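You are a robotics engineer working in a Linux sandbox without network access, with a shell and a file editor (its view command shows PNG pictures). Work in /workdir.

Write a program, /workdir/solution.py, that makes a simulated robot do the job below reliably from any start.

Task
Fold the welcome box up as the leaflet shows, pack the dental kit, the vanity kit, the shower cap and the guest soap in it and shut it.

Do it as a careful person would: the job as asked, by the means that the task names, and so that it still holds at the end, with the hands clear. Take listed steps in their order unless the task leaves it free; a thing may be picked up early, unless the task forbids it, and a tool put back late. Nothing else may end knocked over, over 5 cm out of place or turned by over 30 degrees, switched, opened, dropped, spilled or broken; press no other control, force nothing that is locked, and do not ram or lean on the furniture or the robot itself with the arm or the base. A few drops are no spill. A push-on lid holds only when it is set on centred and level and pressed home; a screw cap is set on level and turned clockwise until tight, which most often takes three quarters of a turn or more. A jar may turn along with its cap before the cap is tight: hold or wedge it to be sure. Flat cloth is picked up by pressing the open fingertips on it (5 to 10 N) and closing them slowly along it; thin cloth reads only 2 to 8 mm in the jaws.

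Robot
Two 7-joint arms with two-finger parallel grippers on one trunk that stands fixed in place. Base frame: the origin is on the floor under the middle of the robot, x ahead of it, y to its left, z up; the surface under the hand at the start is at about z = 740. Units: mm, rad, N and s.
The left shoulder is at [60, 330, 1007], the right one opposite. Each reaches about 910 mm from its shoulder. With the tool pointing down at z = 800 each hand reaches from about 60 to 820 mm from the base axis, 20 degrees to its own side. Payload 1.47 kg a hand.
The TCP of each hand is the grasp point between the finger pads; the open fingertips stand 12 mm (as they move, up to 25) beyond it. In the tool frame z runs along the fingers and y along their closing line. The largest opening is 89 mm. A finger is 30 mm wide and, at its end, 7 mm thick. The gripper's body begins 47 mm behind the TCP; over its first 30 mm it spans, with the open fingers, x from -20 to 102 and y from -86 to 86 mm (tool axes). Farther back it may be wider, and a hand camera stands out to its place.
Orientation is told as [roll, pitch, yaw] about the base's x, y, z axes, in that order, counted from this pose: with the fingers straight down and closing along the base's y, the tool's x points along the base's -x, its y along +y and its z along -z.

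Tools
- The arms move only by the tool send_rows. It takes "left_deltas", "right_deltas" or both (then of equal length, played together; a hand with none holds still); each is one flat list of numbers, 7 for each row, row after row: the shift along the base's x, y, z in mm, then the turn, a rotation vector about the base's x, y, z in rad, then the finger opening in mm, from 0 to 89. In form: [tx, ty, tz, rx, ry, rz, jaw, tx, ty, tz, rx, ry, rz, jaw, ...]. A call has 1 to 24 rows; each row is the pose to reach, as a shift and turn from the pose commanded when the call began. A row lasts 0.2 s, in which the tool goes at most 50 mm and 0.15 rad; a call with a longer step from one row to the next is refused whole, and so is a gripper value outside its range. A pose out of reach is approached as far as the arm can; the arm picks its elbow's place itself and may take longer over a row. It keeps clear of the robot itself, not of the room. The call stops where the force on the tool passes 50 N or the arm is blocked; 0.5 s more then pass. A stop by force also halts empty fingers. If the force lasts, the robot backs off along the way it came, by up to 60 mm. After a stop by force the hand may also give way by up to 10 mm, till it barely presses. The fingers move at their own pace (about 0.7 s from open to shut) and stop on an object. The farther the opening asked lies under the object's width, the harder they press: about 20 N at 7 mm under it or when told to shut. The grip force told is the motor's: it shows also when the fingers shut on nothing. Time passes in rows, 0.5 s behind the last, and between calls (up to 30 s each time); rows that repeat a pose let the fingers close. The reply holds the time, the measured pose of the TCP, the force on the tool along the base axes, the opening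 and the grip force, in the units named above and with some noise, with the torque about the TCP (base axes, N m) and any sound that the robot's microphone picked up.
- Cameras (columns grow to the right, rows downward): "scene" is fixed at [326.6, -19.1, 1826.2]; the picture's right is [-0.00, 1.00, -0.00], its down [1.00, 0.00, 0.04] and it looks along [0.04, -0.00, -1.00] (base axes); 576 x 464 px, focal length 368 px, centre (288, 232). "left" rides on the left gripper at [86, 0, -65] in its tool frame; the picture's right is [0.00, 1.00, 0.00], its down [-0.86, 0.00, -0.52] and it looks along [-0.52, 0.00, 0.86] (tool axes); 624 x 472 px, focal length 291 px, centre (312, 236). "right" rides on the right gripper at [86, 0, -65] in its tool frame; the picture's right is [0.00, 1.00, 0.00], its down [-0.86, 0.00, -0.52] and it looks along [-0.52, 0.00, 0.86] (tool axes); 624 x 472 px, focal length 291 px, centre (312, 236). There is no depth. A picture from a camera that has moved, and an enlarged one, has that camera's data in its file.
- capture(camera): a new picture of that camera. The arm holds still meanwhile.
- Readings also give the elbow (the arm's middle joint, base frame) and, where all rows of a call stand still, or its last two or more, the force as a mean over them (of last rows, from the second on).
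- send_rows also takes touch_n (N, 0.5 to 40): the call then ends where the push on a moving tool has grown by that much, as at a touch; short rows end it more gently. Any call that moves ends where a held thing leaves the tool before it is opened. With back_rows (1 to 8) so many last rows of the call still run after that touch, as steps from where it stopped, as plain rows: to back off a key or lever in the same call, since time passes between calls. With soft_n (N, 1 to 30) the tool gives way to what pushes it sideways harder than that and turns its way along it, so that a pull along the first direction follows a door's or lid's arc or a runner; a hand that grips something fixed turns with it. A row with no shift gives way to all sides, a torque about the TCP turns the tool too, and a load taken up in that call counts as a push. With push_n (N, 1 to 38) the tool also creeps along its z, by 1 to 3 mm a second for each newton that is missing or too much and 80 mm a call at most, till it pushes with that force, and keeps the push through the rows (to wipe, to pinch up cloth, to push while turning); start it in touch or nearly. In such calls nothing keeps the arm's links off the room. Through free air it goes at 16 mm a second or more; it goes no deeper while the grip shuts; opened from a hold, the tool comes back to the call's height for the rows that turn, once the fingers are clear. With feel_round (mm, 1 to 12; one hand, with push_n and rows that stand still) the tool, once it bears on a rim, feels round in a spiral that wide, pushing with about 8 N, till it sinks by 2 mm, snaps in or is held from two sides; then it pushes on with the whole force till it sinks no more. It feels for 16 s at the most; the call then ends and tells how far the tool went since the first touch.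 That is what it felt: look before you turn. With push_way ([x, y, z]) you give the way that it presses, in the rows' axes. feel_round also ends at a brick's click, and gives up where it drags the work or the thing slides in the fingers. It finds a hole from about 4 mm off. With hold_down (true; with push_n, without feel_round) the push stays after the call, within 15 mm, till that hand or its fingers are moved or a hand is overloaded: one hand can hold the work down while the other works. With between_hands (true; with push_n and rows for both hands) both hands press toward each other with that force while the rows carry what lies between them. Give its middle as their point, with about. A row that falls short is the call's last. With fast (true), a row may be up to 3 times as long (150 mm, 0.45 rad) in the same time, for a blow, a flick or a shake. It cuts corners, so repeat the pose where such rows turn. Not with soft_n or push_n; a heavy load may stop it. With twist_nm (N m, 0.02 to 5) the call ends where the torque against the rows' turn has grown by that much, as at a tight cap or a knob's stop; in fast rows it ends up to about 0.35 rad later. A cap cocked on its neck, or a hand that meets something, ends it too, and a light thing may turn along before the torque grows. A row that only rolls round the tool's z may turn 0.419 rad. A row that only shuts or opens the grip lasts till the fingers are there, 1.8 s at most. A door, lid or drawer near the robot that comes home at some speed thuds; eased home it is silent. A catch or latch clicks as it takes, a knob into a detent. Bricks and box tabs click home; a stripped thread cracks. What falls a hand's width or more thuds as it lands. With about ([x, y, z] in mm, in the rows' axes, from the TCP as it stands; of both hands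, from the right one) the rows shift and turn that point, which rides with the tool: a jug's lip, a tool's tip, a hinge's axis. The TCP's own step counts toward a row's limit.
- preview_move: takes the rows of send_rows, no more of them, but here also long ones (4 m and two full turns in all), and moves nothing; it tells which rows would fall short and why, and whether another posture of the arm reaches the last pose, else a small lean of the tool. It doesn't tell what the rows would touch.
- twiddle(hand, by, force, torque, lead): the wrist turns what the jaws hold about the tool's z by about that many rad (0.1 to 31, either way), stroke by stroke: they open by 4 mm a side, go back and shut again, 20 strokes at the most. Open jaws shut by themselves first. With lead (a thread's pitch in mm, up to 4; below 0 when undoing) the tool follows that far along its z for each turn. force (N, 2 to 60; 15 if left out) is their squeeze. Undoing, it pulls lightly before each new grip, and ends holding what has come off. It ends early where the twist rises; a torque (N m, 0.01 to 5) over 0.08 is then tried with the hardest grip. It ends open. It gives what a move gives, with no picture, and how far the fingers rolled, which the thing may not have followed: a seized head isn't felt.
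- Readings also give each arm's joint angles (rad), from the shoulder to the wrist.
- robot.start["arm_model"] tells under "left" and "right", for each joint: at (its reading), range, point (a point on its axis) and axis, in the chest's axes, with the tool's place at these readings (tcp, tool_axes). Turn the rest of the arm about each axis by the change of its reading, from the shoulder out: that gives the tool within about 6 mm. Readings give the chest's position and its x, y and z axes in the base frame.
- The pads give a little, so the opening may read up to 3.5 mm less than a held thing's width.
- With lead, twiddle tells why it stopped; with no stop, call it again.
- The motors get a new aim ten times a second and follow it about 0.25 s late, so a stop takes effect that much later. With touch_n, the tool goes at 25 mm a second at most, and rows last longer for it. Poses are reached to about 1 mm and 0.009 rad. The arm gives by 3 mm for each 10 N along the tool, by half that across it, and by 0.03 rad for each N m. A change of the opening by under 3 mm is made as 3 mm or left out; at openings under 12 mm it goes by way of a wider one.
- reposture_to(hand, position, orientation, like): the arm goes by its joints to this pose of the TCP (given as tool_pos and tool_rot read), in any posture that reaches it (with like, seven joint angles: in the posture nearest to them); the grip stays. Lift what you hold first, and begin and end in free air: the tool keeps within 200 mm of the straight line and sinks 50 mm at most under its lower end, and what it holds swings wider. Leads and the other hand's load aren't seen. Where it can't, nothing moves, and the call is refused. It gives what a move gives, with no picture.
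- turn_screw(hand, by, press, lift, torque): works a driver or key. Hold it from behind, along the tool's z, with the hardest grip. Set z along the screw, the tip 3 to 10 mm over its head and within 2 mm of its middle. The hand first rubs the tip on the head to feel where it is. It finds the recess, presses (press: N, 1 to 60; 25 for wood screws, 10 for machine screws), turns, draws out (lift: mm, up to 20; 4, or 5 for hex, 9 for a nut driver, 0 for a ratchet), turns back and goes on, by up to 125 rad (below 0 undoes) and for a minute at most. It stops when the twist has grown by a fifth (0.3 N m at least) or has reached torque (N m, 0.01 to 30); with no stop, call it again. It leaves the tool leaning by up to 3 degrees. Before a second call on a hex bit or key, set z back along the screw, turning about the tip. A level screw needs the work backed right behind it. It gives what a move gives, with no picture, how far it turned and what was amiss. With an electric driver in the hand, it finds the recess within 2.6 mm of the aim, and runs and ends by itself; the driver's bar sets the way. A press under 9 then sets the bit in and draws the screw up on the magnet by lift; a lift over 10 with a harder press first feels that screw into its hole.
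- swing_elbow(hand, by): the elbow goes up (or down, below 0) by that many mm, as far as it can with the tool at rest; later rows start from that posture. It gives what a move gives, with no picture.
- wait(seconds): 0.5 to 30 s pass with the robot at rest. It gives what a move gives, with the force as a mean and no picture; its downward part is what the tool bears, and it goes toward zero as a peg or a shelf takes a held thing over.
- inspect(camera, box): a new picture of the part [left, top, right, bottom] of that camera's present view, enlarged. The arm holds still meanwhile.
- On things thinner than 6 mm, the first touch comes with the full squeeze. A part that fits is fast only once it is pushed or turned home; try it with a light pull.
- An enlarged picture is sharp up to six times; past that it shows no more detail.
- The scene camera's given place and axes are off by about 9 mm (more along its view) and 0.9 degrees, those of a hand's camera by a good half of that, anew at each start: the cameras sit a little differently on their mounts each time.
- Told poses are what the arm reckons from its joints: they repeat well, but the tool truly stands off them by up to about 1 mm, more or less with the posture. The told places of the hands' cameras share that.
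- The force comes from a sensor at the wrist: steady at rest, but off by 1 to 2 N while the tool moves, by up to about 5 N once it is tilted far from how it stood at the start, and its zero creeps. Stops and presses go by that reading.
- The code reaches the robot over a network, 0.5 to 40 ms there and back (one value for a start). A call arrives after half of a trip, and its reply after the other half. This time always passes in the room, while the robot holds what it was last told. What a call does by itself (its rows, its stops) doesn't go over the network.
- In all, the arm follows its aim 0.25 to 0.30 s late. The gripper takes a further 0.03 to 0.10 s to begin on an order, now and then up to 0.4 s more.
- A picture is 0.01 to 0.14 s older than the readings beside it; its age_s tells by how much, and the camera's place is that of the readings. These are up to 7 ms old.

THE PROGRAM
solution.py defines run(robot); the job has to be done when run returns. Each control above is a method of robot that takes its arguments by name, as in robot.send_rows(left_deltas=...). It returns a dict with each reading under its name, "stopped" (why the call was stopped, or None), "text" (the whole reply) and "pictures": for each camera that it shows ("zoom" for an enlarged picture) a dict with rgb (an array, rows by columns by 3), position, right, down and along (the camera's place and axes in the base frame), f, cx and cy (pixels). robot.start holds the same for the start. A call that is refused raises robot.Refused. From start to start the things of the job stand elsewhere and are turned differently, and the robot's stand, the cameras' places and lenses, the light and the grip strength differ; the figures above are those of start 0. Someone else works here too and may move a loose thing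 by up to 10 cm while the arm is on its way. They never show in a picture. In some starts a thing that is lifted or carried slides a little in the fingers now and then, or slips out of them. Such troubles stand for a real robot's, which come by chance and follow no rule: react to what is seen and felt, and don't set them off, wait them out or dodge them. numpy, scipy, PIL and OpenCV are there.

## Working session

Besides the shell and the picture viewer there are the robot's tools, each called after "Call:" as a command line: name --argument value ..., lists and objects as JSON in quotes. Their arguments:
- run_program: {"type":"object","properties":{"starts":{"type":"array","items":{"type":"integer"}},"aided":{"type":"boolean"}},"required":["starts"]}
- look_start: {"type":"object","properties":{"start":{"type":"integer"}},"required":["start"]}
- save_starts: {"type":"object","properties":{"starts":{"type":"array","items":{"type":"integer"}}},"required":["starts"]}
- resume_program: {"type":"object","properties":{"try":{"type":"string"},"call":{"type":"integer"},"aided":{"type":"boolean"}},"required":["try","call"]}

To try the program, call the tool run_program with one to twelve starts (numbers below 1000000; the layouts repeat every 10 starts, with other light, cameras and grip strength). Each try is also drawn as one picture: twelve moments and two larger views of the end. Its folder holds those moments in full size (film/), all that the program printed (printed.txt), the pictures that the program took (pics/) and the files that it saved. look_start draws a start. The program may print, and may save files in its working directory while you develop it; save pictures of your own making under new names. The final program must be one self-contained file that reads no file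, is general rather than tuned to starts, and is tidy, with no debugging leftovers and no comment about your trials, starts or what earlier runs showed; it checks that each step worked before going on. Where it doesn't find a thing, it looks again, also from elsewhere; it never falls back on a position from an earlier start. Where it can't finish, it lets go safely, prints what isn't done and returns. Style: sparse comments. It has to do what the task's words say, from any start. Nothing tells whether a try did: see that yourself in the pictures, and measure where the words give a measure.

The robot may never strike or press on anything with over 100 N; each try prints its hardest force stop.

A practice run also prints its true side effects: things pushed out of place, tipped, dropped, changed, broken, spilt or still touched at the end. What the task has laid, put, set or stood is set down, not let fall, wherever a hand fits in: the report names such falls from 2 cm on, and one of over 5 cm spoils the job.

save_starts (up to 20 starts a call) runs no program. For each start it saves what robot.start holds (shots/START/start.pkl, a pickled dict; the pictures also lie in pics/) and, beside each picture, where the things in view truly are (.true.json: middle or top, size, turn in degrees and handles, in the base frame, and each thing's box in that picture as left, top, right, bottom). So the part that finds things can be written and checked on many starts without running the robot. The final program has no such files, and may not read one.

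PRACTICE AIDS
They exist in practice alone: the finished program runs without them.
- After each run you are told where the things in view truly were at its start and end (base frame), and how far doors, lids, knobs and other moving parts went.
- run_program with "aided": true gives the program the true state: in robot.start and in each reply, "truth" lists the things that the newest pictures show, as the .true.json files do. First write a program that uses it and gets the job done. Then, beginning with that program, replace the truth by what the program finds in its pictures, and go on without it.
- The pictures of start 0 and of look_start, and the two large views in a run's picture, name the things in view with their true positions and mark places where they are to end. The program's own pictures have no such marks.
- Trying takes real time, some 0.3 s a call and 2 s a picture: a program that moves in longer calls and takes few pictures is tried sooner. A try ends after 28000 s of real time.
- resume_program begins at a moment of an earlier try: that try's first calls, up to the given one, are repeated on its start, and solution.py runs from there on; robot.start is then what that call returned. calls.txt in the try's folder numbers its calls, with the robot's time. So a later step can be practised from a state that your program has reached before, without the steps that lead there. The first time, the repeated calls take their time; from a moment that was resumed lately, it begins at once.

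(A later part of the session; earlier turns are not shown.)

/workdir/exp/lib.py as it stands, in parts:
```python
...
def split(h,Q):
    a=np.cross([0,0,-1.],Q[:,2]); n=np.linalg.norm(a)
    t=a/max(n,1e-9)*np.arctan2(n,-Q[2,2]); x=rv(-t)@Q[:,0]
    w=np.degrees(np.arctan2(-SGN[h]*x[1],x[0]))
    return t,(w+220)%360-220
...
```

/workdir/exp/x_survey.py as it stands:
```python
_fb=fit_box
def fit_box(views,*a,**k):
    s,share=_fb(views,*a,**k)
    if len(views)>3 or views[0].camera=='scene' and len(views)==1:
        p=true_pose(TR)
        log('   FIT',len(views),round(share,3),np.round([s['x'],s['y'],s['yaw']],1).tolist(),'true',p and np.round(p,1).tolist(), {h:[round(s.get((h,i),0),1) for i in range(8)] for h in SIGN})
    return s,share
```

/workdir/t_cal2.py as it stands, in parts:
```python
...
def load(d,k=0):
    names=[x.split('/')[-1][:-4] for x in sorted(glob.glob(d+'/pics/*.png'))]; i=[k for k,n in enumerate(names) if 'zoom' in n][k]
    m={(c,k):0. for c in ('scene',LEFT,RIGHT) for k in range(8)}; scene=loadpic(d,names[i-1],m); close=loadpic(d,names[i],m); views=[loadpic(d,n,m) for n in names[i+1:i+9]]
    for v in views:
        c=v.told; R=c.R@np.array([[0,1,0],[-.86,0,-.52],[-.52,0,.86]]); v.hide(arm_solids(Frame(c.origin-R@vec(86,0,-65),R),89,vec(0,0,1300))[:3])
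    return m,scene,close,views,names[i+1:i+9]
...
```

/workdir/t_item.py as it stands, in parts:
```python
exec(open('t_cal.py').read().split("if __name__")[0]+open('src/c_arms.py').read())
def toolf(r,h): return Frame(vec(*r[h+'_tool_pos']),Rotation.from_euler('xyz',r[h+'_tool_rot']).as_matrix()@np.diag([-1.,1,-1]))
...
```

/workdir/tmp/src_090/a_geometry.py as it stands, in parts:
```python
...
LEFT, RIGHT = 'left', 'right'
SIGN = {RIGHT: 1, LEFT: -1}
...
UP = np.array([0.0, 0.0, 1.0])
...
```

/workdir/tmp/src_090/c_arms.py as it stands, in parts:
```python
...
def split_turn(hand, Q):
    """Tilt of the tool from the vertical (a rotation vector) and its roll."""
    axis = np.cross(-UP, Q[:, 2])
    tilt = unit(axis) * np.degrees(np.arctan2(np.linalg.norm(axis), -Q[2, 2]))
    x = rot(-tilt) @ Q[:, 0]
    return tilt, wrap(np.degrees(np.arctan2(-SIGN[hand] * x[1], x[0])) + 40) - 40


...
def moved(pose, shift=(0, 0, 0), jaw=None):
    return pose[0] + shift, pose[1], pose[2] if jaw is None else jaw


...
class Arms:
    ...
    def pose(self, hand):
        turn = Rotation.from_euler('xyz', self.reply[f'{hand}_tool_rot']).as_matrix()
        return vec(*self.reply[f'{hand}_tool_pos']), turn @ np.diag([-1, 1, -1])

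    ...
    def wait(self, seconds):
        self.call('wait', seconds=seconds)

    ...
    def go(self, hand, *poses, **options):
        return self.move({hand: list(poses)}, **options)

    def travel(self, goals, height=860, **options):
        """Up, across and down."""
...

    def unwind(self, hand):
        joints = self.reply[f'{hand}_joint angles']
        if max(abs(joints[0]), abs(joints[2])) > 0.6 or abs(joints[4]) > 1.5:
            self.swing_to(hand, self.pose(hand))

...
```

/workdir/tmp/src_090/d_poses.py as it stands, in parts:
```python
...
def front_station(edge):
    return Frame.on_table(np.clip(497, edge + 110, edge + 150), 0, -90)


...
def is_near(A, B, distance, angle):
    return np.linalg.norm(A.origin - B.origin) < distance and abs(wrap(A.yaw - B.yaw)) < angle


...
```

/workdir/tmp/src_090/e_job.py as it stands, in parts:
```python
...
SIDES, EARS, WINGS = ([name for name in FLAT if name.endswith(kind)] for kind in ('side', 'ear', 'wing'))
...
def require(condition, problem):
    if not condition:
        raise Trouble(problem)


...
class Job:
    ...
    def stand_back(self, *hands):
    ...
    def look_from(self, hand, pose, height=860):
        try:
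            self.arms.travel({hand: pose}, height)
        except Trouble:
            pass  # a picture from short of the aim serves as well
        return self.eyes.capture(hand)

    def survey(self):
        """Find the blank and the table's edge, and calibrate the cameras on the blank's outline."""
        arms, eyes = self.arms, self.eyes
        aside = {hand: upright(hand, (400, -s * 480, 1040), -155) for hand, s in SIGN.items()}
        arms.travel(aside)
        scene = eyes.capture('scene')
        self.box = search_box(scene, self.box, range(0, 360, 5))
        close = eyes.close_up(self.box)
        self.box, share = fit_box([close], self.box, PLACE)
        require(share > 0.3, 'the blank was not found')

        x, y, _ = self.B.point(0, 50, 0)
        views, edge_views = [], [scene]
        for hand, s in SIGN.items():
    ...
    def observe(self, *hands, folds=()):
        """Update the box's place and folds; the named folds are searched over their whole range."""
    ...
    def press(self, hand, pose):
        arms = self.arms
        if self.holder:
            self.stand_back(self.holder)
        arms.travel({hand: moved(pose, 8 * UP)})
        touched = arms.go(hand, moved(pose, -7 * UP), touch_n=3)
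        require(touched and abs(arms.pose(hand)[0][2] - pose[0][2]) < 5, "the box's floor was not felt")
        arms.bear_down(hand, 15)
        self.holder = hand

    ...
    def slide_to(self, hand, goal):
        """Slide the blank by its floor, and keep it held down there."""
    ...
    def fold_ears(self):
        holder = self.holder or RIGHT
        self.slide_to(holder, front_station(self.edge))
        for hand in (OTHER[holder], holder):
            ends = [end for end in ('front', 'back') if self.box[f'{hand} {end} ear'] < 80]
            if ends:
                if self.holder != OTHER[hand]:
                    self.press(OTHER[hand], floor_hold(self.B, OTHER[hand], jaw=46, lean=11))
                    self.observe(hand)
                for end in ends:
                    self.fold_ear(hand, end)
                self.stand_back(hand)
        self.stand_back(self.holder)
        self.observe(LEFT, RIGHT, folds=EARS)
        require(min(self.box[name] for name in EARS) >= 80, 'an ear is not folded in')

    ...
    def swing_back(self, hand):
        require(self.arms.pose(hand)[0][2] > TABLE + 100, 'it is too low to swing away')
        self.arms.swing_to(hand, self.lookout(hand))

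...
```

```bash
cd /workdir && cat src/d_poses.py
```

```text
# ---------------------------------------------------------------- hand poses

BASE_FRONT = 185
FINGERTIP = np.array([(x, s * y, z) for x in (-15, 15) for s in (-1, 1) for y, z in ((7, 0), (12, -9))], float)


def floor_hold(B, hand, roll=90, jaw=89, lean=8):
    return B.aim(hand, (48, 0, 2), roll=roll, lean=lean, jaw=jaw)


def side_station(hand, edge):
    """Where a side wall overhangs the table's edge while the blank clears the robot's base."""
    outline = np.vstack([panel[3] for panel in PANELS.values()])
    for turn in range(14, 90, 2):
        B = Frame.on_table(edge - 14 + 136 * sin(turn) + 47 * cos(turn), 60 * SIGN[hand], -90 - SIGN[hand] * turn)
        if B.world(outline)[:, 0].min() > BASE_FRONT:
            break
    return B


def front_station(edge):
    return Frame.on_table(np.clip(497, edge + 110, edge + 150), 0, -90)


def lid_station(edge, y):
    """Where both arms reach all round the box."""
    return Frame.on_table(np.clip(460, edge + 84, edge + 165), y, -90)


def is_near(A, B, distance, angle):
    return np.linalg.norm(A.origin - B.origin) < distance and abs(wrap(A.yaw - B.yaw)) < angle


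def next_stage(B, goal, edge):
    """The next place on the way to goal: long turns are made in the middle of the table."""
    turn = wrap(goal.yaw - B.yaw)
    if abs(turn) < 85:
        return goal
    hub = vec(edge + 200, 0, TABLE)
    far = np.linalg.norm(B.point(0, 59, 0) - hub) > 50
    return Frame(hub, rot((0, 0, B.yaw + np.sign(turn) * (5 if far else 60)))).shifted(0, -59, 0)


def slide_path(start, goal):
    """The blank only turns while it slides, so a turn on the spot is made in small circles."""
    turn = wrap(goal.yaw - start.yaw)
    a, b = start.point(0, 59, 0), goal.point(0, 59, 0)
    distance = np.linalg.norm(goal.origin - start.origin)
    laps = np.ceil(abs(turn) / 18) if abs(turn) > 1.5 + 0.1 * distance else 0
    n = int(max(8 * laps, distance / 18 + 1, abs(turn) / 3 + 1))
    return [Frame(a + (b - a) * t + 18 * vec(1 - cos(360 * laps * t), sin(360 * laps * t), 0),
                  rot((0, 0, start.yaw + turn * t))).shifted(0, -59, 0) for t in np.arange(1, n + 1) / n]


def side_pitch(B):
    """Keeps the wrist away from the arm's own base where the blank is turned far."""
    return min(14 - abs(wrap(B.yaw + 90)), 0)


def side_tip(B, hand, X, Y, Z, finger=-7):
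    return B.aim(hand, (X, Y, Z), lean=30, pitch=side_pitch(B), offset=(0, finger))


def side_push(B, hand, angle, Y=0):
    if angle < 60:
        return side_tip(B, hand, 89.5 + 51 * cos(angle), Y, 51 * sin(angle) - 11.3)
    X, Z = 96 + 40 * cos(angle) + sin(angle), 1 + 40 * sin(angle) - cos(angle)
    return side_tip(B, hand, X, Y, Z, -7 if angle < 120 else 7)


def ear_push(B, hand, end, angle, radius=44, gap=0, Z=10):
    along, out = vec(-sin(angle), end * cos(angle), 0), vec(cos(angle), end * sin(angle), 0)
    p = vec(96, end * 67.5, Z) + radius * along + out * (1 + gap + 15 * abs(out[0]) + 8 * abs(out[1]))
    return B.aim(hand, p, roll=90, lean=12 * max(out[0], 0), pitch=-12 * out[1])


def front_tip(B, Y, Z, pitch=30, jaw=0, back=7):
    """The right hand with its rear finger at (Y, Z)."""
    return B.aim(RIGHT, (26, Y, Z), roll=90, pitch=pitch, jaw=jaw, offset=(0, -jaw / 2 - back))


def front_roll(B, angle, radius, pitch, jaw=None):
    """The rear finger on the inner wall, which hangs angle below the level from the wall's top."""
    skin = 1 + 2.2 * max(sin(angle), 0)
    Y = -67.3 + radius * cos(angle) + skin * sin(angle)
    Z = 53.5 - radius * sin(angle) + skin * cos(angle)
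    return front_tip(B, Y, Z, pitch, jaw or (Y + 72) / cos(pitch), back=7 * (angle < -pitch))


def wall_grip(B, up=0, jaw=0):
    return B.aim(LEFT, (30, -67.5, 15 + up), roll=90, jaw=jaw)


def corner_grip(B, up=0, jaw=0):
    """A hold on the front wall that leans out of the lid's way."""
    return B.aim(LEFT, (52 + up * sin(32), -67.5 - 0.3 * jaw, 30 + up * cos(32)), roll=90, lean=32, jaw=jaw)


def front_stop(B, gap, Z):
    return B.aim(RIGHT, (-60, -79 - gap, Z), roll=90, pitch=35)


def back_stop(B, X, gap, Z):
    return B.aim(LEFT, (X, 79.5 + gap, Z), roll=90, lean=18, pitch=-14)


def lid_grip(L, hand, X, jaw=0, inward=0):
    return L.aim(hand, (X, 80, inward), lean=90, jaw=jaw)


def wing_push(L, hand, angle, radius=34, gap=0):
    X = 92.5 + radius * cos(angle) + (1 + gap) * sin(angle)
    Z = radius * sin(angle) - (1 + gap) * cos(angle) - np.interp(angle, [0, 25, 80, 100], [12, 7, 7, 0])
    return lid_grip(L, hand, X, 50, Z - 25)


def wing_hold(L, hand, jaw, X=44):
    """One finger on the lid's outer face and one over the folded wing."""
    return lid_grip(L, hand, X, jaw, jaw / 2 - 2)


def flap_push(L, angle, radius=32, gap=0):
    Y = 132 + radius * cos(angle) + (1 + gap) * sin(angle)
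    Z = radius * sin(angle) - (1 + gap) * cos(angle) - np.interp(angle, [0, 29, 80, 100], [12, 7, 7, -7])
    return L.aim(LEFT, (20, Y, Z), roll=90, pitch=-90)


def on_lid(B, L, hand, X, radius, lean, gap=0):
    """The shut hand, reaching in from its own side, with the fingertips on the lid's outer face."""
    Q, out = B.aim(hand, (0, 0, 0), lean=lean)[1], L.way(0, 0, -1)
    tip = L.point(SIGN[hand] * X, radius, -1 - gap - np.max(-FINGERTIP @ Q.T @ out))
    tip[2] = max(tip[2], TABLE + 10)
    return tip - tip_length(0) * Q[:, 2], Q, 0


def under_lid(B, opening):
    """Under a low lid the hand comes in steeply, to keep clear of the table."""
    low = np.interp(opening, [15, 29], [1, 0])
    return on_lid(B, B.lid(opening), RIGHT, 52 + 26 * low, 112, 90 - 45 * low, 18 * low)


def lid_push(B, back, lid, radius):
    return on_lid(B, B.lid(back).tilted(lid), LEFT, 50, radius + 15 * cos(back + lid) + 5, 50)


def lid_cradle(B, opening, flap, radius=26):
    """One finger on the lid's outer face and one on the flap's."""
    span = vec(28 + radius * cos(flap) + sin(flap), 1 + radius * sin(flap) - cos(flap))
    jaw = np.linalg.norm(span)
    F = B.lid(opening).shifted(0, 104, -1).tilted(-np.degrees(np.arctan2(*span)))
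    return F.aim(RIGHT, (52, 15, jaw / 2), lean=90, jaw=jaw)


def lid_arc(B):
    """The cradle's way from the upright lid until the flap hangs over the front wall."""
    stages = [(82, 10), (86, 25), (90, 40), (98, 55), (108, 67)] + [(a, 78) for a in (118, 129, 140, 150)]
    return [lid_cradle(B, *stage) for stage in stages]


def item_grip(hand, name, item, near_roll=25):
    """The grip across the item's width, or its thickness if it is on edge, the way round nearer to near_roll."""
    F = item_frame(name, item)
    across = 2 if abs(F.R[2, 1]) > 0.7 else 1
    yaw = np.degrees(np.arctan2(F.R[1, across], F.R[0, across])) - 90
    roll, width = near_roll + wrap(-SIGN[hand] * yaw - near_roll, 180), ITEMS[name][across]
    return upright(hand, F.origin + UP * (8 - ITEMS[name][2] / 2 + tip_length(width)), roll, width - 5)


def off_the_wall(B, name, item):
    """The shift along an item that keeps the fingers clear of the box's side wall."""
    F = item_frame(name, item)
    X, Y, Z = B.local(F.origin)
    gap = abs(X) - 96
    if abs(gap) > 19 or abs(Y) > 100 or Z > 58:
        return np.zeros(3)
    shift = B.way(np.sign(X) * (np.copysign(19, gap) - gap), 0, 0)
    along = F.R[:, 0] * np.sign(F.R[:, 0] @ shift)
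    return shift + UP * along[2] * min(shift @ shift / max(along @ shift, 1e-6), ITEMS[name][0] / 2 - 12)
```

```bash
cd /workdir && python3 - <<'EOF'
from PIL import Image,ImageDraw
import glob
d='runs/090_start137/pics/'
fs=[glob.glob(d+f'{n:03d}_*.png')[0] for n in (122,146,152,167,173,179,187,203,207,209,212,216)]
w,h=380,300;W=Image.new('RGB',(4*w,3*h))
for i,f in enumerate(fs[:12]):
    im=Image.open(f).convert('RGB').resize((w,h));ImageDraw.Draw(im).text((3,3),f.split('/')[-1],fill='yellow');W.paste(im,(i%4*w,i//4*h))
W.save('tmp/m.png')
EOF
sed -n '111,127p' runs/090_start137/calls.txt
```

```text
111 185.1 s send_rows
112 186.0 s send_rows
113 186.8 s send_rows
114 189.2 s send_rows
115 191.3 s send_rows
116 192.4 s send_rows
117 194.4 s send_rows
118 195.4 s send_rows
119 197.6 s send_rows
120 198.3 s send_rows
121 198.4 s inspect
122 198.4 s capture
123 198.5 s capture
124 202.1 s send_rows
125 203.2 s send_rows
126 204.3 s send_rows
127 204.4 s inspect
```

View /workdir/tmp/m.png

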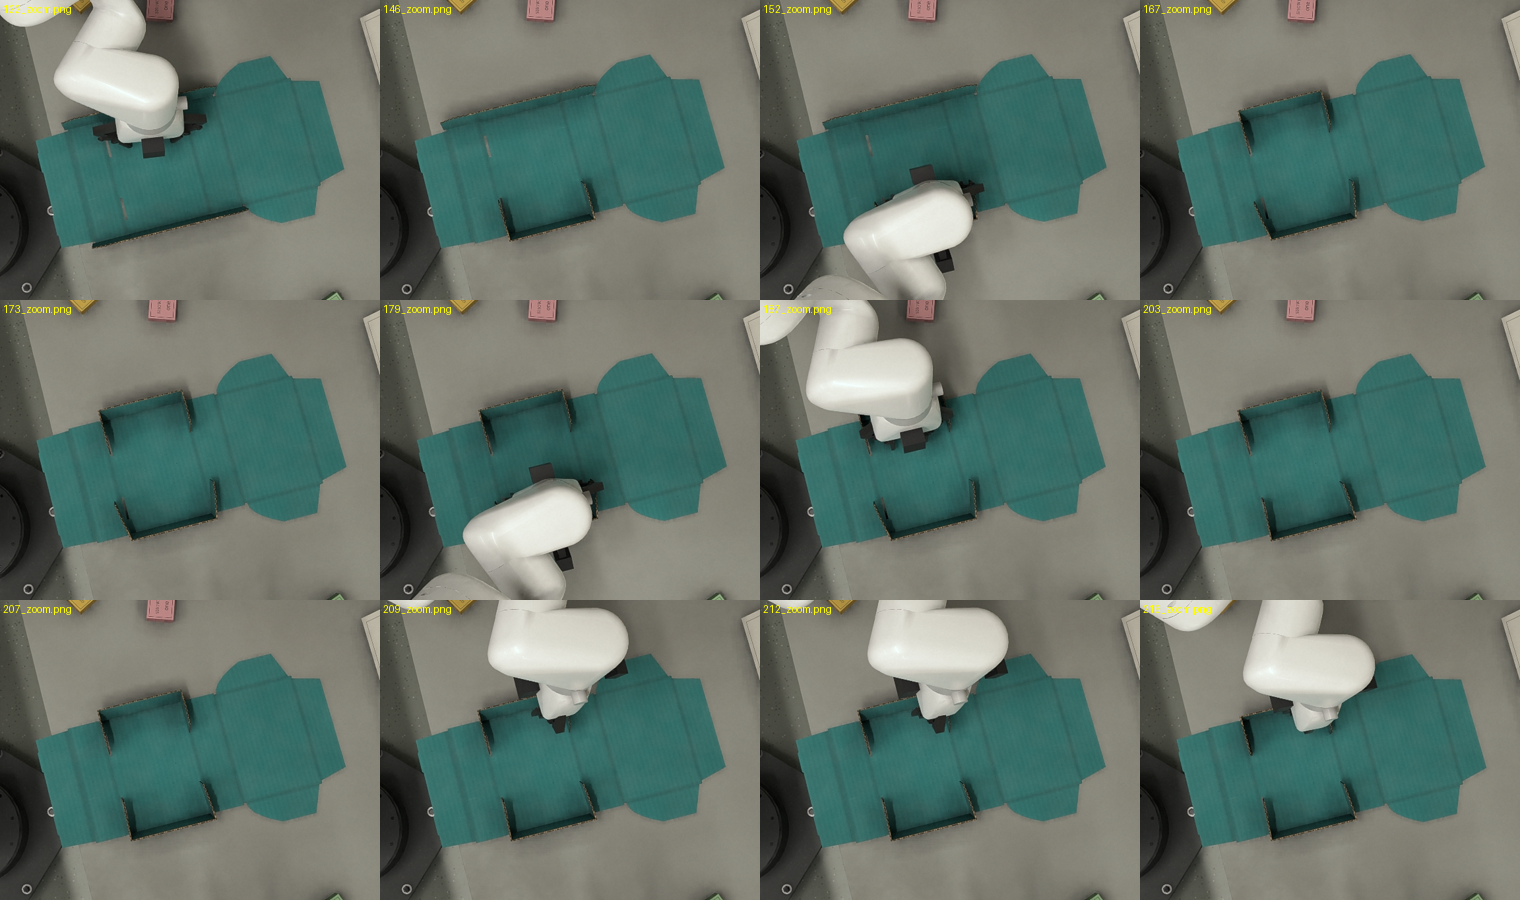

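```bash
cd /workdir && cat > solution.py <<'EOF'
def run(robot):
    s = robot.start
    print(s['text'][:900])
    r = robot.wait(seconds=1)
    print({k: r[k] for k in r if k.startswith('right') and 'joint' not in k})
EOF
```

```text
(no output)
```

Call:
resume_program --try "090_start137" --call 115 --aided true

```text
start 137: the program ran to its end; ended at 193 s after 1 calls; force stops 0; side effects: none; picture: runs/092_start137/film.png
truly, at the start (base frame, mm): welcome box middle [519.0, -65.0, 741.0], turned -74.0 degrees; dental kit middle [482.0, -303.0, 749.0], turned -175.0 degrees; welcome box inside top [520.0, -65.0, 742.0], turned -74.0 degrees; vanity kit middle [671.0, -302.0, 749.0], turned 21.0 degrees; shower cap middle [512.0, 167.0, 749.0], turned 72.0 degrees; guest soap middle [423.0, 315.0, 749.0], turned 120.0 degrees; welcome box right front ear middle [460.0, -209.0, 741.0], turned to -0.0 degrees (shut 90.0, open 0.0); welcome box wall top middle [400.0, -99.0, 741.0], turned to -0.0 degrees (shut 90.0, open 0.0); welcome box inner wall middle [373.0, -107.0, 741.0], turned to -0.0 degrees (shut 90.0, open 0.0); welcome box front wall middle [427.0, -91.0, 741.0], turned to -0.0 degrees (shut 90.0, open 0.0); welcome box left side middle [485.0, 52.0, 741.0], turned to 0.0 degrees (shut 90.0, open 0.0); welcome box right side middle [553.0, -182.0, 741.0], turned to 0.0 degrees (shut 90.0, open 0.0); welcome box left front ear middle [393.0, 25.0, 741.0], turned to -0.0 degrees (shut 90.0, open 0.0); welcome box left back ear middle [577.0, 78.0, 741.0], turned to 0.0 degrees (shut 90.0, open 0.0); welcome box right back ear middle [644.0, -156.0, 741.0], turned to 0.0 degrees (shut 90.0, open 0.0); welcome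 box back wall middle [611.0, -38.0, 741.0], turned to -0.0 degrees (shut 90.0, open 0.0)
truly, at the end (base frame, mm): welcome box middle [473.0, 0.0, 741.0], turned -90.0 degrees; dental kit middle [482.0, -303.0, 749.0], turned -175.0 degrees; welcome box inside top [475.0, 0.0, 742.0], turned -90.0 degrees; vanity kit middle [671.0, -302.0, 749.0], turned 21.0 degrees; shower cap middle [554.0, 268.0, 749.0], turned 72.0 degrees; guest soap middle [423.0, 315.0, 749.0], turned 120.0 degrees; welcome box right side middle [474.0, -101.0, 767.0], turned to 79.8 degrees (shut 90.0, open 0.0); welcome box right back ear middle [540.0, -73.0, 771.0], turned to 91.3 degrees (shut 90.0, open 0.0); welcome box right front ear middle [406.0, -72.0, 772.0], turned to 88.3 degrees (shut 90.0, open 0.0); welcome box front wall middle [378.0, 0.0, 741.0], turned to 0.0 degrees (shut 90.0, open 0.0); welcome box back wall middle [569.0, 0.0, 741.0], turned to 0.0 degrees (shut 90.0, open 0.0); welcome box wall top middle [349.0, 0.0, 741.0], turned to -0.0 degrees (shut 90.0, open 0.0); welcome box left side middle [473.0, 100.0, 767.0], turned to 81.8 degrees (shut 90.0, open 0.0); welcome box inner wall middle [321.0, 0.0, 741.0], turned to -0.0 degrees (shut 90.0, open 0.0); welcome box left back ear middle [568.0, 100.0, 766.0], turned to -0.8 degrees (shut 90.0, open 0.0); welcome box left front ear middle [377.0, 100.0, 766.0], turned to -0.8 degrees (shut 90.0, open 0.0)
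truly, parts that move: welcome box right front ear turns from 90 (shut) to 0 (open) degrees: -0 at the start, -8.1 to 156.4 on the way, 88.3 at the end; welcome box wall top turns from 90 (shut) to 0 (open) degrees: -0 at the start, -0.1 to -0 on the way, -0 at the end; welcome box inner wall turns from 90 (shut) to 0 (open) degrees: -0 at the start, -0 to -0 on the way, -0 at the end; welcome box front wall turns from 90 (shut) to 0 (open) degrees: -0 at the start, -0 to 0.1 on the way, 0 at the end; welcome box left side turns from 90 (shut) to 0 (open) degrees: 0 at the start, 0 to 140.3 on the way, 81.8 at the end; welcome box right side turns from 90 (shut) to 0 (open) degrees: 0 at the start, 0 to 141.6 on the way, 79.8 at the end; welcome box left front ear turns from 90 (shut) to 0 (open) degrees: -0 at the start, -5.5 to 0.1 on the way, -0.8 at the end; welcome box left back ear turns from 90 (shut) to 0 (open) degrees: 0 at the start, -5.5 to 0.1 on the way, -0.8 at the end
clock: 191.3
left_tool_pos: [503.6, 254.3, 961.4]
left_tool_rot: [-0.003, -0.349, -1.567]
left_contact_force: [0.8, 0.8, 1.7]
left_torque: [-0.03, 0.12, -0.05]
left_gripper_width: 88.8
left_gripper_force: 0.0
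left_joint angles: [-0.412, -0.068, 0.415, 2.155, 0.428, 1.089, 1.368]
left_elbow: [94.0, 322.0, 1303.0]
right_tool_pos: [473.4, -50.6, 773.5]
right_tool_rot: [0.005, -0.196, 1.559]
right_contact_force: [0.2, 0.0, 0.1]
right_torque: [-0.01, 0.02, 0.02]
right_gripper_width: 45.9
right_gripper_force: 0.0
right_joint angles: [0.524, 0.367, 0.035, 2.217, 0.34, 0.478, 1.843]
right_elbow: [193.1, -251.0, 1262.0]
right joints allow a turn about the tool's z of: [1.745, -5.934]
chest position: [0.2, 0.0, 1007.0]
chest axes: [[1.0, 0.0, 0.0], [0.0, 1.0, 0.0], [0.0, 0.0, 1.0]]
{'right_tool_pos': [473.9, -52.2, 773.4], 'right_tool_rot': [0.004, -0.196, 1.557], 'right_contact_force': [0.3, 0.1, 0.3], 'right_mean force': [0.18, 0.06, 0.27], 'right_torque': [-0.03, 0.04, 0.02], 'right_gripper_width': 45.9, 'right_gripper_force': 0.1, 'right_elbow': [193.0, -252.1, 1261.9]}
```

```bash
cd /workdir && cp tmp/solution_090.py solution.py; grep -n "def tip_length" -A6 src/a_geometry.py; grep -n "def aim" -A16 src/a_geometry.py
```

```text
63:def tip_length(jaw):
64-    """How far the fingertips stand beyond the TCP at an opening."""
65-    q = np.linspace(0.87, 0, 60)
66-    opening = 2 * (9 + 35.465 * np.cos(q) - 42.039 * np.sin(q))
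67-    return float(np.interp(jaw, opening, 35.465 * np.sin(q) + 42.039 * np.cos(q) - 29.9))
68-
69-
109:    def aim(self, hand, p, roll=0, lean=0, pitch=0, jaw=0, offset=(0, 0)):
110-        """Hand pose with the fingertips at p; X counts toward the hand's own side.
111-
112-        At roll 0 the jaws close along X, at 90 along Y. Lean tips the wrist outward,
113-        pitch toward the front. The offset, in tool x and y, is the point that is put at p.
114-        """
115-        M = self.R @ np.diag([SIGN[hand], 1, 1])
116-        L = M @ rot((0, lean, 0)) @ rot((pitch, 0, 0))
117-        x, y, z = L @ vec(sin(roll), cos(roll), 0), L @ vec(cos(roll), -sin(roll), 0), -L @ UP
118-        tcp = self.origin + M @ vec(*p) - offset[0] * x - offset[1] * y - tip_length(jaw) * z
119-        return tcp, axes(z, x), jaw
120-
121-
122-BENCH = Frame.on_table(0, 0, -90)
123-
124-
125-def mirrored(half):
```

```bash
cd /workdir && cat > solution.py <<'EOF'
def run(robot):
    def show(r): print(r['clock'], r['stopped'], {k[6:]: r[k] for k in r if k.startswith('right') and 'elbow' not in k})
    show(robot.start)
    r = robot.send_rows(right_deltas=[0,0,-15,0,0,0,46], touch_n=3)
    show(r)
EOF
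```

```text
(no output)
```

Call:
resume_program --try "090_start137" --call 114 --aided true

```text
start 137: the program ran to its end; ended at 191 s after 1 calls; force stops 0; side effects: none; picture: runs/093_start137/film.png
truly, at the start (base frame, mm): welcome box middle [519.0, -65.0, 741.0], turned -74.0 degrees; dental kit middle [482.0, -303.0, 749.0], turned -175.0 degrees; welcome box inside top [520.0, -65.0, 742.0], turned -74.0 degrees; vanity kit middle [671.0, -302.0, 749.0], turned 21.0 degrees; shower cap middle [512.0, 167.0, 749.0], turned 72.0 degrees; guest soap middle [423.0, 315.0, 749.0], turned 120.0 degrees; welcome box right front ear middle [460.0, -209.0, 741.0], turned to -0.0 degrees (shut 90.0, open 0.0); welcome box wall top middle [400.0, -99.0, 741.0], turned to -0.0 degrees (shut 90.0, open 0.0); welcome box inner wall middle [373.0, -107.0, 741.0], turned to -0.0 degrees (shut 90.0, open 0.0); welcome box front wall middle [427.0, -91.0, 741.0], turned to -0.0 degrees (shut 90.0, open 0.0); welcome box left side middle [485.0, 52.0, 741.0], turned to 0.0 degrees (shut 90.0, open 0.0); welcome box right side middle [553.0, -182.0, 741.0], turned to 0.0 degrees (shut 90.0, open 0.0); welcome box left front ear middle [393.0, 25.0, 741.0], turned to -0.0 degrees (shut 90.0, open 0.0); welcome box left back ear middle [577.0, 78.0, 741.0], turned to 0.0 degrees (shut 90.0, open 0.0); welcome box right back ear middle [644.0, -156.0, 741.0], turned to 0.0 degrees (shut 90.0, open 0.0); welcome box back wall middle [611.0, -38.0, 741.0], turned to -0.0 degrees (shut 90.0, open 0.0)
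truly, at the end (base frame, mm): welcome box middle [473.0, 0.0, 741.0], turned -90.0 degrees; dental kit middle [482.0, -303.0, 749.0], turned -175.0 degrees; welcome box inside top [475.0, 0.0, 742.0], turned -90.0 degrees; vanity kit middle [671.0, -302.0, 749.0], turned 21.0 degrees; shower cap middle [554.0, 268.0, 749.0], turned 72.0 degrees; guest soap middle [423.0, 315.0, 749.0], turned 120.0 degrees; welcome box right side middle [474.0, -101.0, 767.0], turned to 79.8 degrees (shut 90.0, open 0.0); welcome box left side middle [473.0, 100.0, 767.0], turned to 81.8 degrees (shut 90.0, open 0.0); welcome box right back ear middle [540.0, -73.0, 771.0], turned to 91.3 degrees (shut 90.0, open 0.0); welcome box left back ear middle [568.0, 100.0, 766.0], turned to -0.8 degrees (shut 90.0, open 0.0); welcome box right front ear middle [406.0, -72.0, 772.0], turned to 88.3 degrees (shut 90.0, open 0.0); welcome box left front ear middle [377.0, 100.0, 766.0], turned to -0.8 degrees (shut 90.0, open 0.0); welcome box right lid wing middle [665.0, -112.0, 741.0], turned to 0.1 degrees (shut 90.0, open 0.0); welcome box left lid wing middle [664.0, 113.0, 741.0], turned to 0.6 degrees (shut 90.0, open 0.0); welcome box back wall middle [569.0, 0.0, 741.0], turned to 0.0 degrees (shut 90.0, open 0.0); welcome box front wall middle [378.0, 0.0, 741.0], turned to 0.0 degrees (shut 90.0, open 0.0)
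truly, parts that move: welcome box right front ear turns from 90 (shut) to 0 (open) degrees: -0 at the start, -8.1 to 156.4 on the way, 88.3 at the end; welcome box wall top turns from 90 (shut) to 0 (open) degrees: -0 at the start, -0.1 to -0 on the way, -0 at the end; welcome box inner wall turns from 90 (shut) to 0 (open) degrees: -0 at the start, -0 to -0 on the way, -0 at the end; welcome box front wall turns from 90 (shut) to 0 (open) degrees: -0 at the start, -0 to 0.1 on the way, 0 at the end; welcome box left side turns from 90 (shut) to 0 (open) degrees: 0 at the start, 0 to 140.3 on the way, 81.8 at the end; welcome box right side turns from 90 (shut) to 0 (open) degrees: 0 at the start, 0 to 141.6 on the way, 79.8 at the end; welcome box left front ear turns from 90 (shut) to 0 (open) degrees: -0 at the start, -5.5 to 0.1 on the way, -0.8 at the end; welcome box left back ear turns from 90 (shut) to 0 (open) degrees: 0 at the start, -5.5 to 0.1 on the way, -0.8 at the end
189.2 None {'tool_pos': [504.4, -253.8, 961.7], 'tool_rot': [0.004, -0.353, 1.574], 'contact_force': [0.3, -0.3, 0.3], 'torque': [0.04, 0.03, 0.02], 'gripper_width': 88.8, 'gripper_force': 0.0, 'joint angles': [0.278, -0.059, -0.262, 2.152, 0.384, 1.079, 1.395]}
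191.1 None {'tool_pos': [504.3, -254.9, 947.1], 'tool_rot': [0.004, -0.353, 1.574], 'contact_force': [0.1, -0.3, 0.3], 'torque': [0.03, 0.0, 0.02], 'gripper_width': 45.9, 'gripper_force': 0.1, 'joint angles': [0.276, -0.044, -0.26, 2.178, 0.398, 1.04, 1.374], "joints allow a turn about the tool's z of": [1.571, -4.363]}
```

Call:
resume_program --try "090_start137" --call 115 --aided true

```text
start 137: the program ran to its end; ended at 192 s after 1 calls; force stops 0; side effects: amenity is still touched; picture: runs/094_start137/film.png
truly, at the start (base frame, mm): welcome box middle [519.0, -65.0, 741.0], turned -74.0 degrees; dental kit middle [482.0, -303.0, 749.0], turned -175.0 degrees; welcome box inside top [520.0, -65.0, 742.0], turned -74.0 degrees; vanity kit middle [671.0, -302.0, 749.0], turned 21.0 degrees; shower cap middle [512.0, 167.0, 749.0], turned 72.0 degrees; guest soap middle [423.0, 315.0, 749.0], turned 120.0 degrees; welcome box right front ear middle [460.0, -209.0, 741.0], turned to -0.0 degrees (shut 90.0, open 0.0); welcome box wall top middle [400.0, -99.0, 741.0], turned to -0.0 degrees (shut 90.0, open 0.0); welcome box inner wall middle [373.0, -107.0, 741.0], turned to -0.0 degrees (shut 90.0, open 0.0); welcome box front wall middle [427.0, -91.0, 741.0], turned to -0.0 degrees (shut 90.0, open 0.0); welcome box left side middle [485.0, 52.0, 741.0], turned to 0.0 degrees (shut 90.0, open 0.0); welcome box right side middle [553.0, -182.0, 741.0], turned to 0.0 degrees (shut 90.0, open 0.0); welcome box left front ear middle [393.0, 25.0, 741.0], turned to -0.0 degrees (shut 90.0, open 0.0); welcome box left back ear middle [577.0, 78.0, 741.0], turned to 0.0 degrees (shut 90.0, open 0.0); welcome box right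 back ear middle [644.0, -156.0, 741.0], turned to 0.0 degrees (shut 90.0, open 0.0); welcome box back wall middle [611.0, -38.0, 741.0], turned to -0.0 degrees (shut 90.0, open 0.0)
truly, at the end (base frame, mm): welcome box middle [474.0, 0.0, 741.0], turned -90.0 degrees; dental kit middle [482.0, -303.0, 749.0], turned -175.0 degrees; welcome box inside top [475.0, 0.0, 742.0], turned -90.0 degrees; vanity kit middle [671.0, -302.0, 749.0], turned 21.0 degrees; shower cap middle [554.0, 268.0, 749.0], turned 72.0 degrees; guest soap middle [423.0, 315.0, 749.0], turned 120.0 degrees; welcome box right side middle [474.0, -101.0, 767.0], turned to 79.8 degrees (shut 90.0, open 0.0); welcome box right front ear middle [406.0, -72.0, 772.0], turned to 88.3 degrees (shut 90.0, open 0.0); welcome box right back ear middle [540.0, -73.0, 771.0], turned to 91.3 degrees (shut 90.0, open 0.0); welcome box front wall middle [378.0, 0.0, 741.0], turned to 0.0 degrees (shut 90.0, open 0.0); welcome box back wall middle [569.0, 0.0, 741.0], turned to 0.0 degrees (shut 90.0, open 0.0); welcome box wall top middle [350.0, 0.0, 741.0], turned to -0.0 degrees (shut 90.0, open 0.0); welcome box left side middle [473.0, 100.0, 767.0], turned to 81.8 degrees (shut 90.0, open 0.0); welcome box inner wall middle [322.0, 0.0, 741.0], turned to -0.0 degrees (shut 90.0, open 0.0); welcome box left front ear middle [377.0, 100.0, 766.0], turned to -0.8 degrees (shut 90.0, open 0.0); welcome box left back ear middle [568.0, 100.0, 766.0], turned to -0.8 degrees (shut 90.0, open 0.0)
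truly, parts that move: welcome box right front ear turns from 90 (shut) to 0 (open) degrees: -0 at the start, -0 to 88.3 on the way, 88.3 at the end; welcome box wall top turns from 90 (shut) to 0 (open) degrees: -0 at the start, -0 to -0 on the way, -0 at the end; welcome box inner wall turns from 90 (shut) to 0 (open) degrees: -0 at the start, -0 to -0 on the way, -0 at the end; welcome box front wall turns from 90 (shut) to 0 (open) degrees: -0 at the start, -0 to -0 on the way, 0 at the end; welcome box left side turns from 90 (shut) to 0 (open) degrees: 0 at the start, 0 to 81.8 on the way, 81.8 at the end; welcome box right side turns from 90 (shut) to 0 (open) degrees: 0 at the start, 0 to 79.8 on the way, 79.8 at the end; welcome box left front ear turns from 90 (shut) to 0 (open) degrees: -0 at the start, -0.8 to -0 on the way, -0.8 at the end; welcome box left back ear turns from 90 (shut) to 0 (open) degrees: 0 at the start, -0.8 to 0 on the way, -0.8 at the end
191.3 None {'tool_pos': [473.4, -50.6, 773.5], 'tool_rot': [0.005, -0.196, 1.559], 'contact_force': [0.2, 0.0, 0.1], 'torque': [-0.01, 0.02, 0.02], 'gripper_width': 45.9, 'gripper_force': 0.0, 'joint angles': [0.524, 0.367, 0.035, 2.217, 0.34, 0.478, 1.843], "joints allow a turn about the tool's z of": [1.745, -5.934]}
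192.4 stopped in row 1 (right hand): the force on the tool changed by as much as was asked; the commanded pose now lies on the row's line, as far along as the tool got {'tool_pos': [473.8, -52.2, 769.7], 'tool_rot': [0.004, -0.196, 1.557], 'contact_force': [0.0, -0.1, 1.2], 'torque': [-0.01, 0.0, 0.01], 'gripper_width': 45.9, 'gripper_force': 0.1, 'joint angles': [0.522, 0.375, 0.037, 2.22, 0.346, 0.468, 1.836], "joints allow a turn about the tool's z of": [1.571, -5.934]}
```

```bash
cd /workdir && cp tmp/solution_090.py solution.py
```

```text
(no output)
```

```bash
cd /workdir && python3 - <<'EOF'
p='src/e_job.py'; s=open(p).read()
def rep(a,b):
    global s
    assert s.count(a)==1,a
    s=s.replace(a,b)
rep("""            pass  # a picture from short of the aim serves as well
""","""            pass  # a picture from short of the aim serves as well
        self.arms.wait(0.5)
""")
rep("""        arms, eyes = self.arms, self.eyes
        aside =""","""        arms, eyes = self.arms, self.eyes
        for hand in filter(arms.is_wound_up, SIGN):
            self.swing_back(hand)
        aside =""")
rep("""        arms.travel({hand: moved(pose, 8 * UP)})
        touched = arms.go(hand, moved(pose, -7 * UP), touch_n=3)
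        require(touched and abs(arms.pose(hand)[0][2] - pose[0][2]) < 5, "the box's floor was not felt")
""","""        arms.travel({hand: moved(pose, 11 * UP)})
        touched = arms.go(hand, moved(pose, -7 * UP), touch_n=3)
        require(touched and -5 < arms.pose(hand)[0][2] - pose[0][2] < 8, "the box's floor was not felt")
""")
rep("""        holder = self.holder or RIGHT
        self.slide_to(holder, front_station(self.edge))
""","""        holder = self.holder or RIGHT
        if not is_near(self.B, front_station(self.edge), 18, 10):
            self.slide_to(holder, front_station(self.edge))
""")
rep("""        self.stand_back(self.holder)
        self.observe(LEFT, RIGHT, folds=EARS)""","""        self.stand_back(self.holder or holder)
        self.observe(LEFT, RIGHT, folds=EARS)""")
open(p,'w').write(s)
p='src/c_arms.py'; s=open(p).read()
rep("""    def unwind(self, hand):""","""    def is_wound_up(self, hand):
        \"\"\"Whether the wrist stands a full turn from where its roll would put it.\"\"\"
        roll = split_turn(hand, self.pose(hand)[1])[1]
        return abs(np.degrees(self.reply[f'{hand}_joint angles'][6]) - roll) > 180

    def unwind(self, hand):""")
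open(p,'w').write(s)
EOF
python3 - <<'EOF'
import pickle,glob
for f in sorted(glob.glob('/workdir/shots/*/start.pkl'),key=lambda f:int(f.split('/')[-2])):
    s=pickle.load(open(f,'rb')); print(f.split('/')[-2],*[(h[0],[round(x) for x in s[h+'_tool_pos']],[round(x,1) for x in s[h+'_tool_rot']],round(s[h+'_joint angles'][6],1)) for h in('left','right')])
EOF
./build.py dev stop=0 tries=4 extra=exp/x_survey.py; ls runs | head -5; ls runs/001*/pics | head -20
```

```text
0 ('l', [442, 137, 1007], [0.0, 0.0, 0.0], -2.6) ('r', [416, -203, 1018], [0.0, 0.0, 0.0], -2.4)
1 ('l', [426, 180, 1064], [0.0, 0.0, 0.0], -2.7) ('r', [445, -228, 1006], [0.0, -0.0, 0.0], -2.4)
2 ('l', [563, 347, 993], [0.0, 0.0, 0.0], -2.6) ('r', [443, -135, 1053], [0.0, -0.0, 0.0], -2.6)
3 ('l', [435, 157, 1033], [0.0, 0.0, 0.0], -2.7) ('r', [514, -349, 1022], [0.0, 0.0, 0.0], -2.6)
4 ('l', [433, 164, 1057], [0.0, 0.0, 0.0], -2.7) ('r', [455, -246, 1002], [0.0, 0.0, 0.0], -2.5)
5 ('l', [405, 224, 1029], [0.0, -0.0, 0.0], -2.4) ('r', [380, -94, 1074], [0.0, -0.0, -0.0], -2.5)
6 ('l', [452, 98, 1024], [0.0, 0.0, 0.0], -2.6) ('r', [372, -276, 1081], [-0.0, -0.0, 0.0], -2.4)
7 ('l', [532, 190, 973], [0.0, -0.0, 0.0], -2.5) ('r', [399, -233, 1050], [-0.0, 0.0, 0.0], -2.4)
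8 ('l', [407, 220, 1060], [0.0, 0.0, 0.0], -2.7) ('r', [431, -168, 1003], [0.0, 0.0, 0.0], -2.4)
9 ('l', [406, 222, 1051], [0.0, 0.0, 0.0], -2.7) ('r', [442, -139, 1005], [0.0, 0.0, 0.0], -2.6)
10 ('l', [441, 139, 991], [0.0, 0.0, 0.0], -2.6) ('r', [424, -186, 1030], [0.0, 0.0, 0.0], -2.4)
11 ('l', [375, 112, 1079], [0.0, 0.0, 0.0], -2.4) ('r', [571, -257, 996], [-0.0, 0.0, 0.0], -2.5)
12 ('l', [587, 274, 978], [0.0, -0.0, 0.0], -2.6) ('r', [427, -178, 1014], [0.0, 0.0, 0.0], -2.4)
13 ('l', [449, 113, 1050], [0.0, 0.0, 0.0], -2.6) ('r', [418, -199, 1037], [0.0, -0.0, 0.0], -2.4)
14 ('l', [445, 127, 1051], [0.0, 0.0, 0.0], -2.6) ('r', [551, -248, 999], [0.0, 0.0, 0.0], -2.6)
15 ('l', [454, 259, 1010], [0.0, 0.0, 0.0], -2.9) ('r', [456, -78, 1007], [0.0, 0.0, 0.0], -2.6)
16 ('l', [457, 73, 1040], [0.0, 0.0, 0.0], -2.6) ('r', [450, -291, 1042], [0.0, 0.0, 0.0], -2.7)
17 ('l', [437, 153, 987], [0.0, 0.0, 0.0], -2.7) ('r', [392, -245, 1081], [0.0, -0.0, 0.0], -2.4)
18 ('l', [363, 146, 1079], [0.0, 0.0, 0.0], -2.4) ('r', [575, -205, 974], [0.0, 0.0, 0.0], -2.4)
19 ('l', [392, 246, 1081], [-0.0, 0.0, 0.0], -2.6) ('r', [373, -123, 1076], [0.0, 0.0, -0.0], -2.4)
002_start3
003_start6
004_start0
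005_start0
006_start0ls: cannot access 'runs/001*/pics': No such file or directory
```

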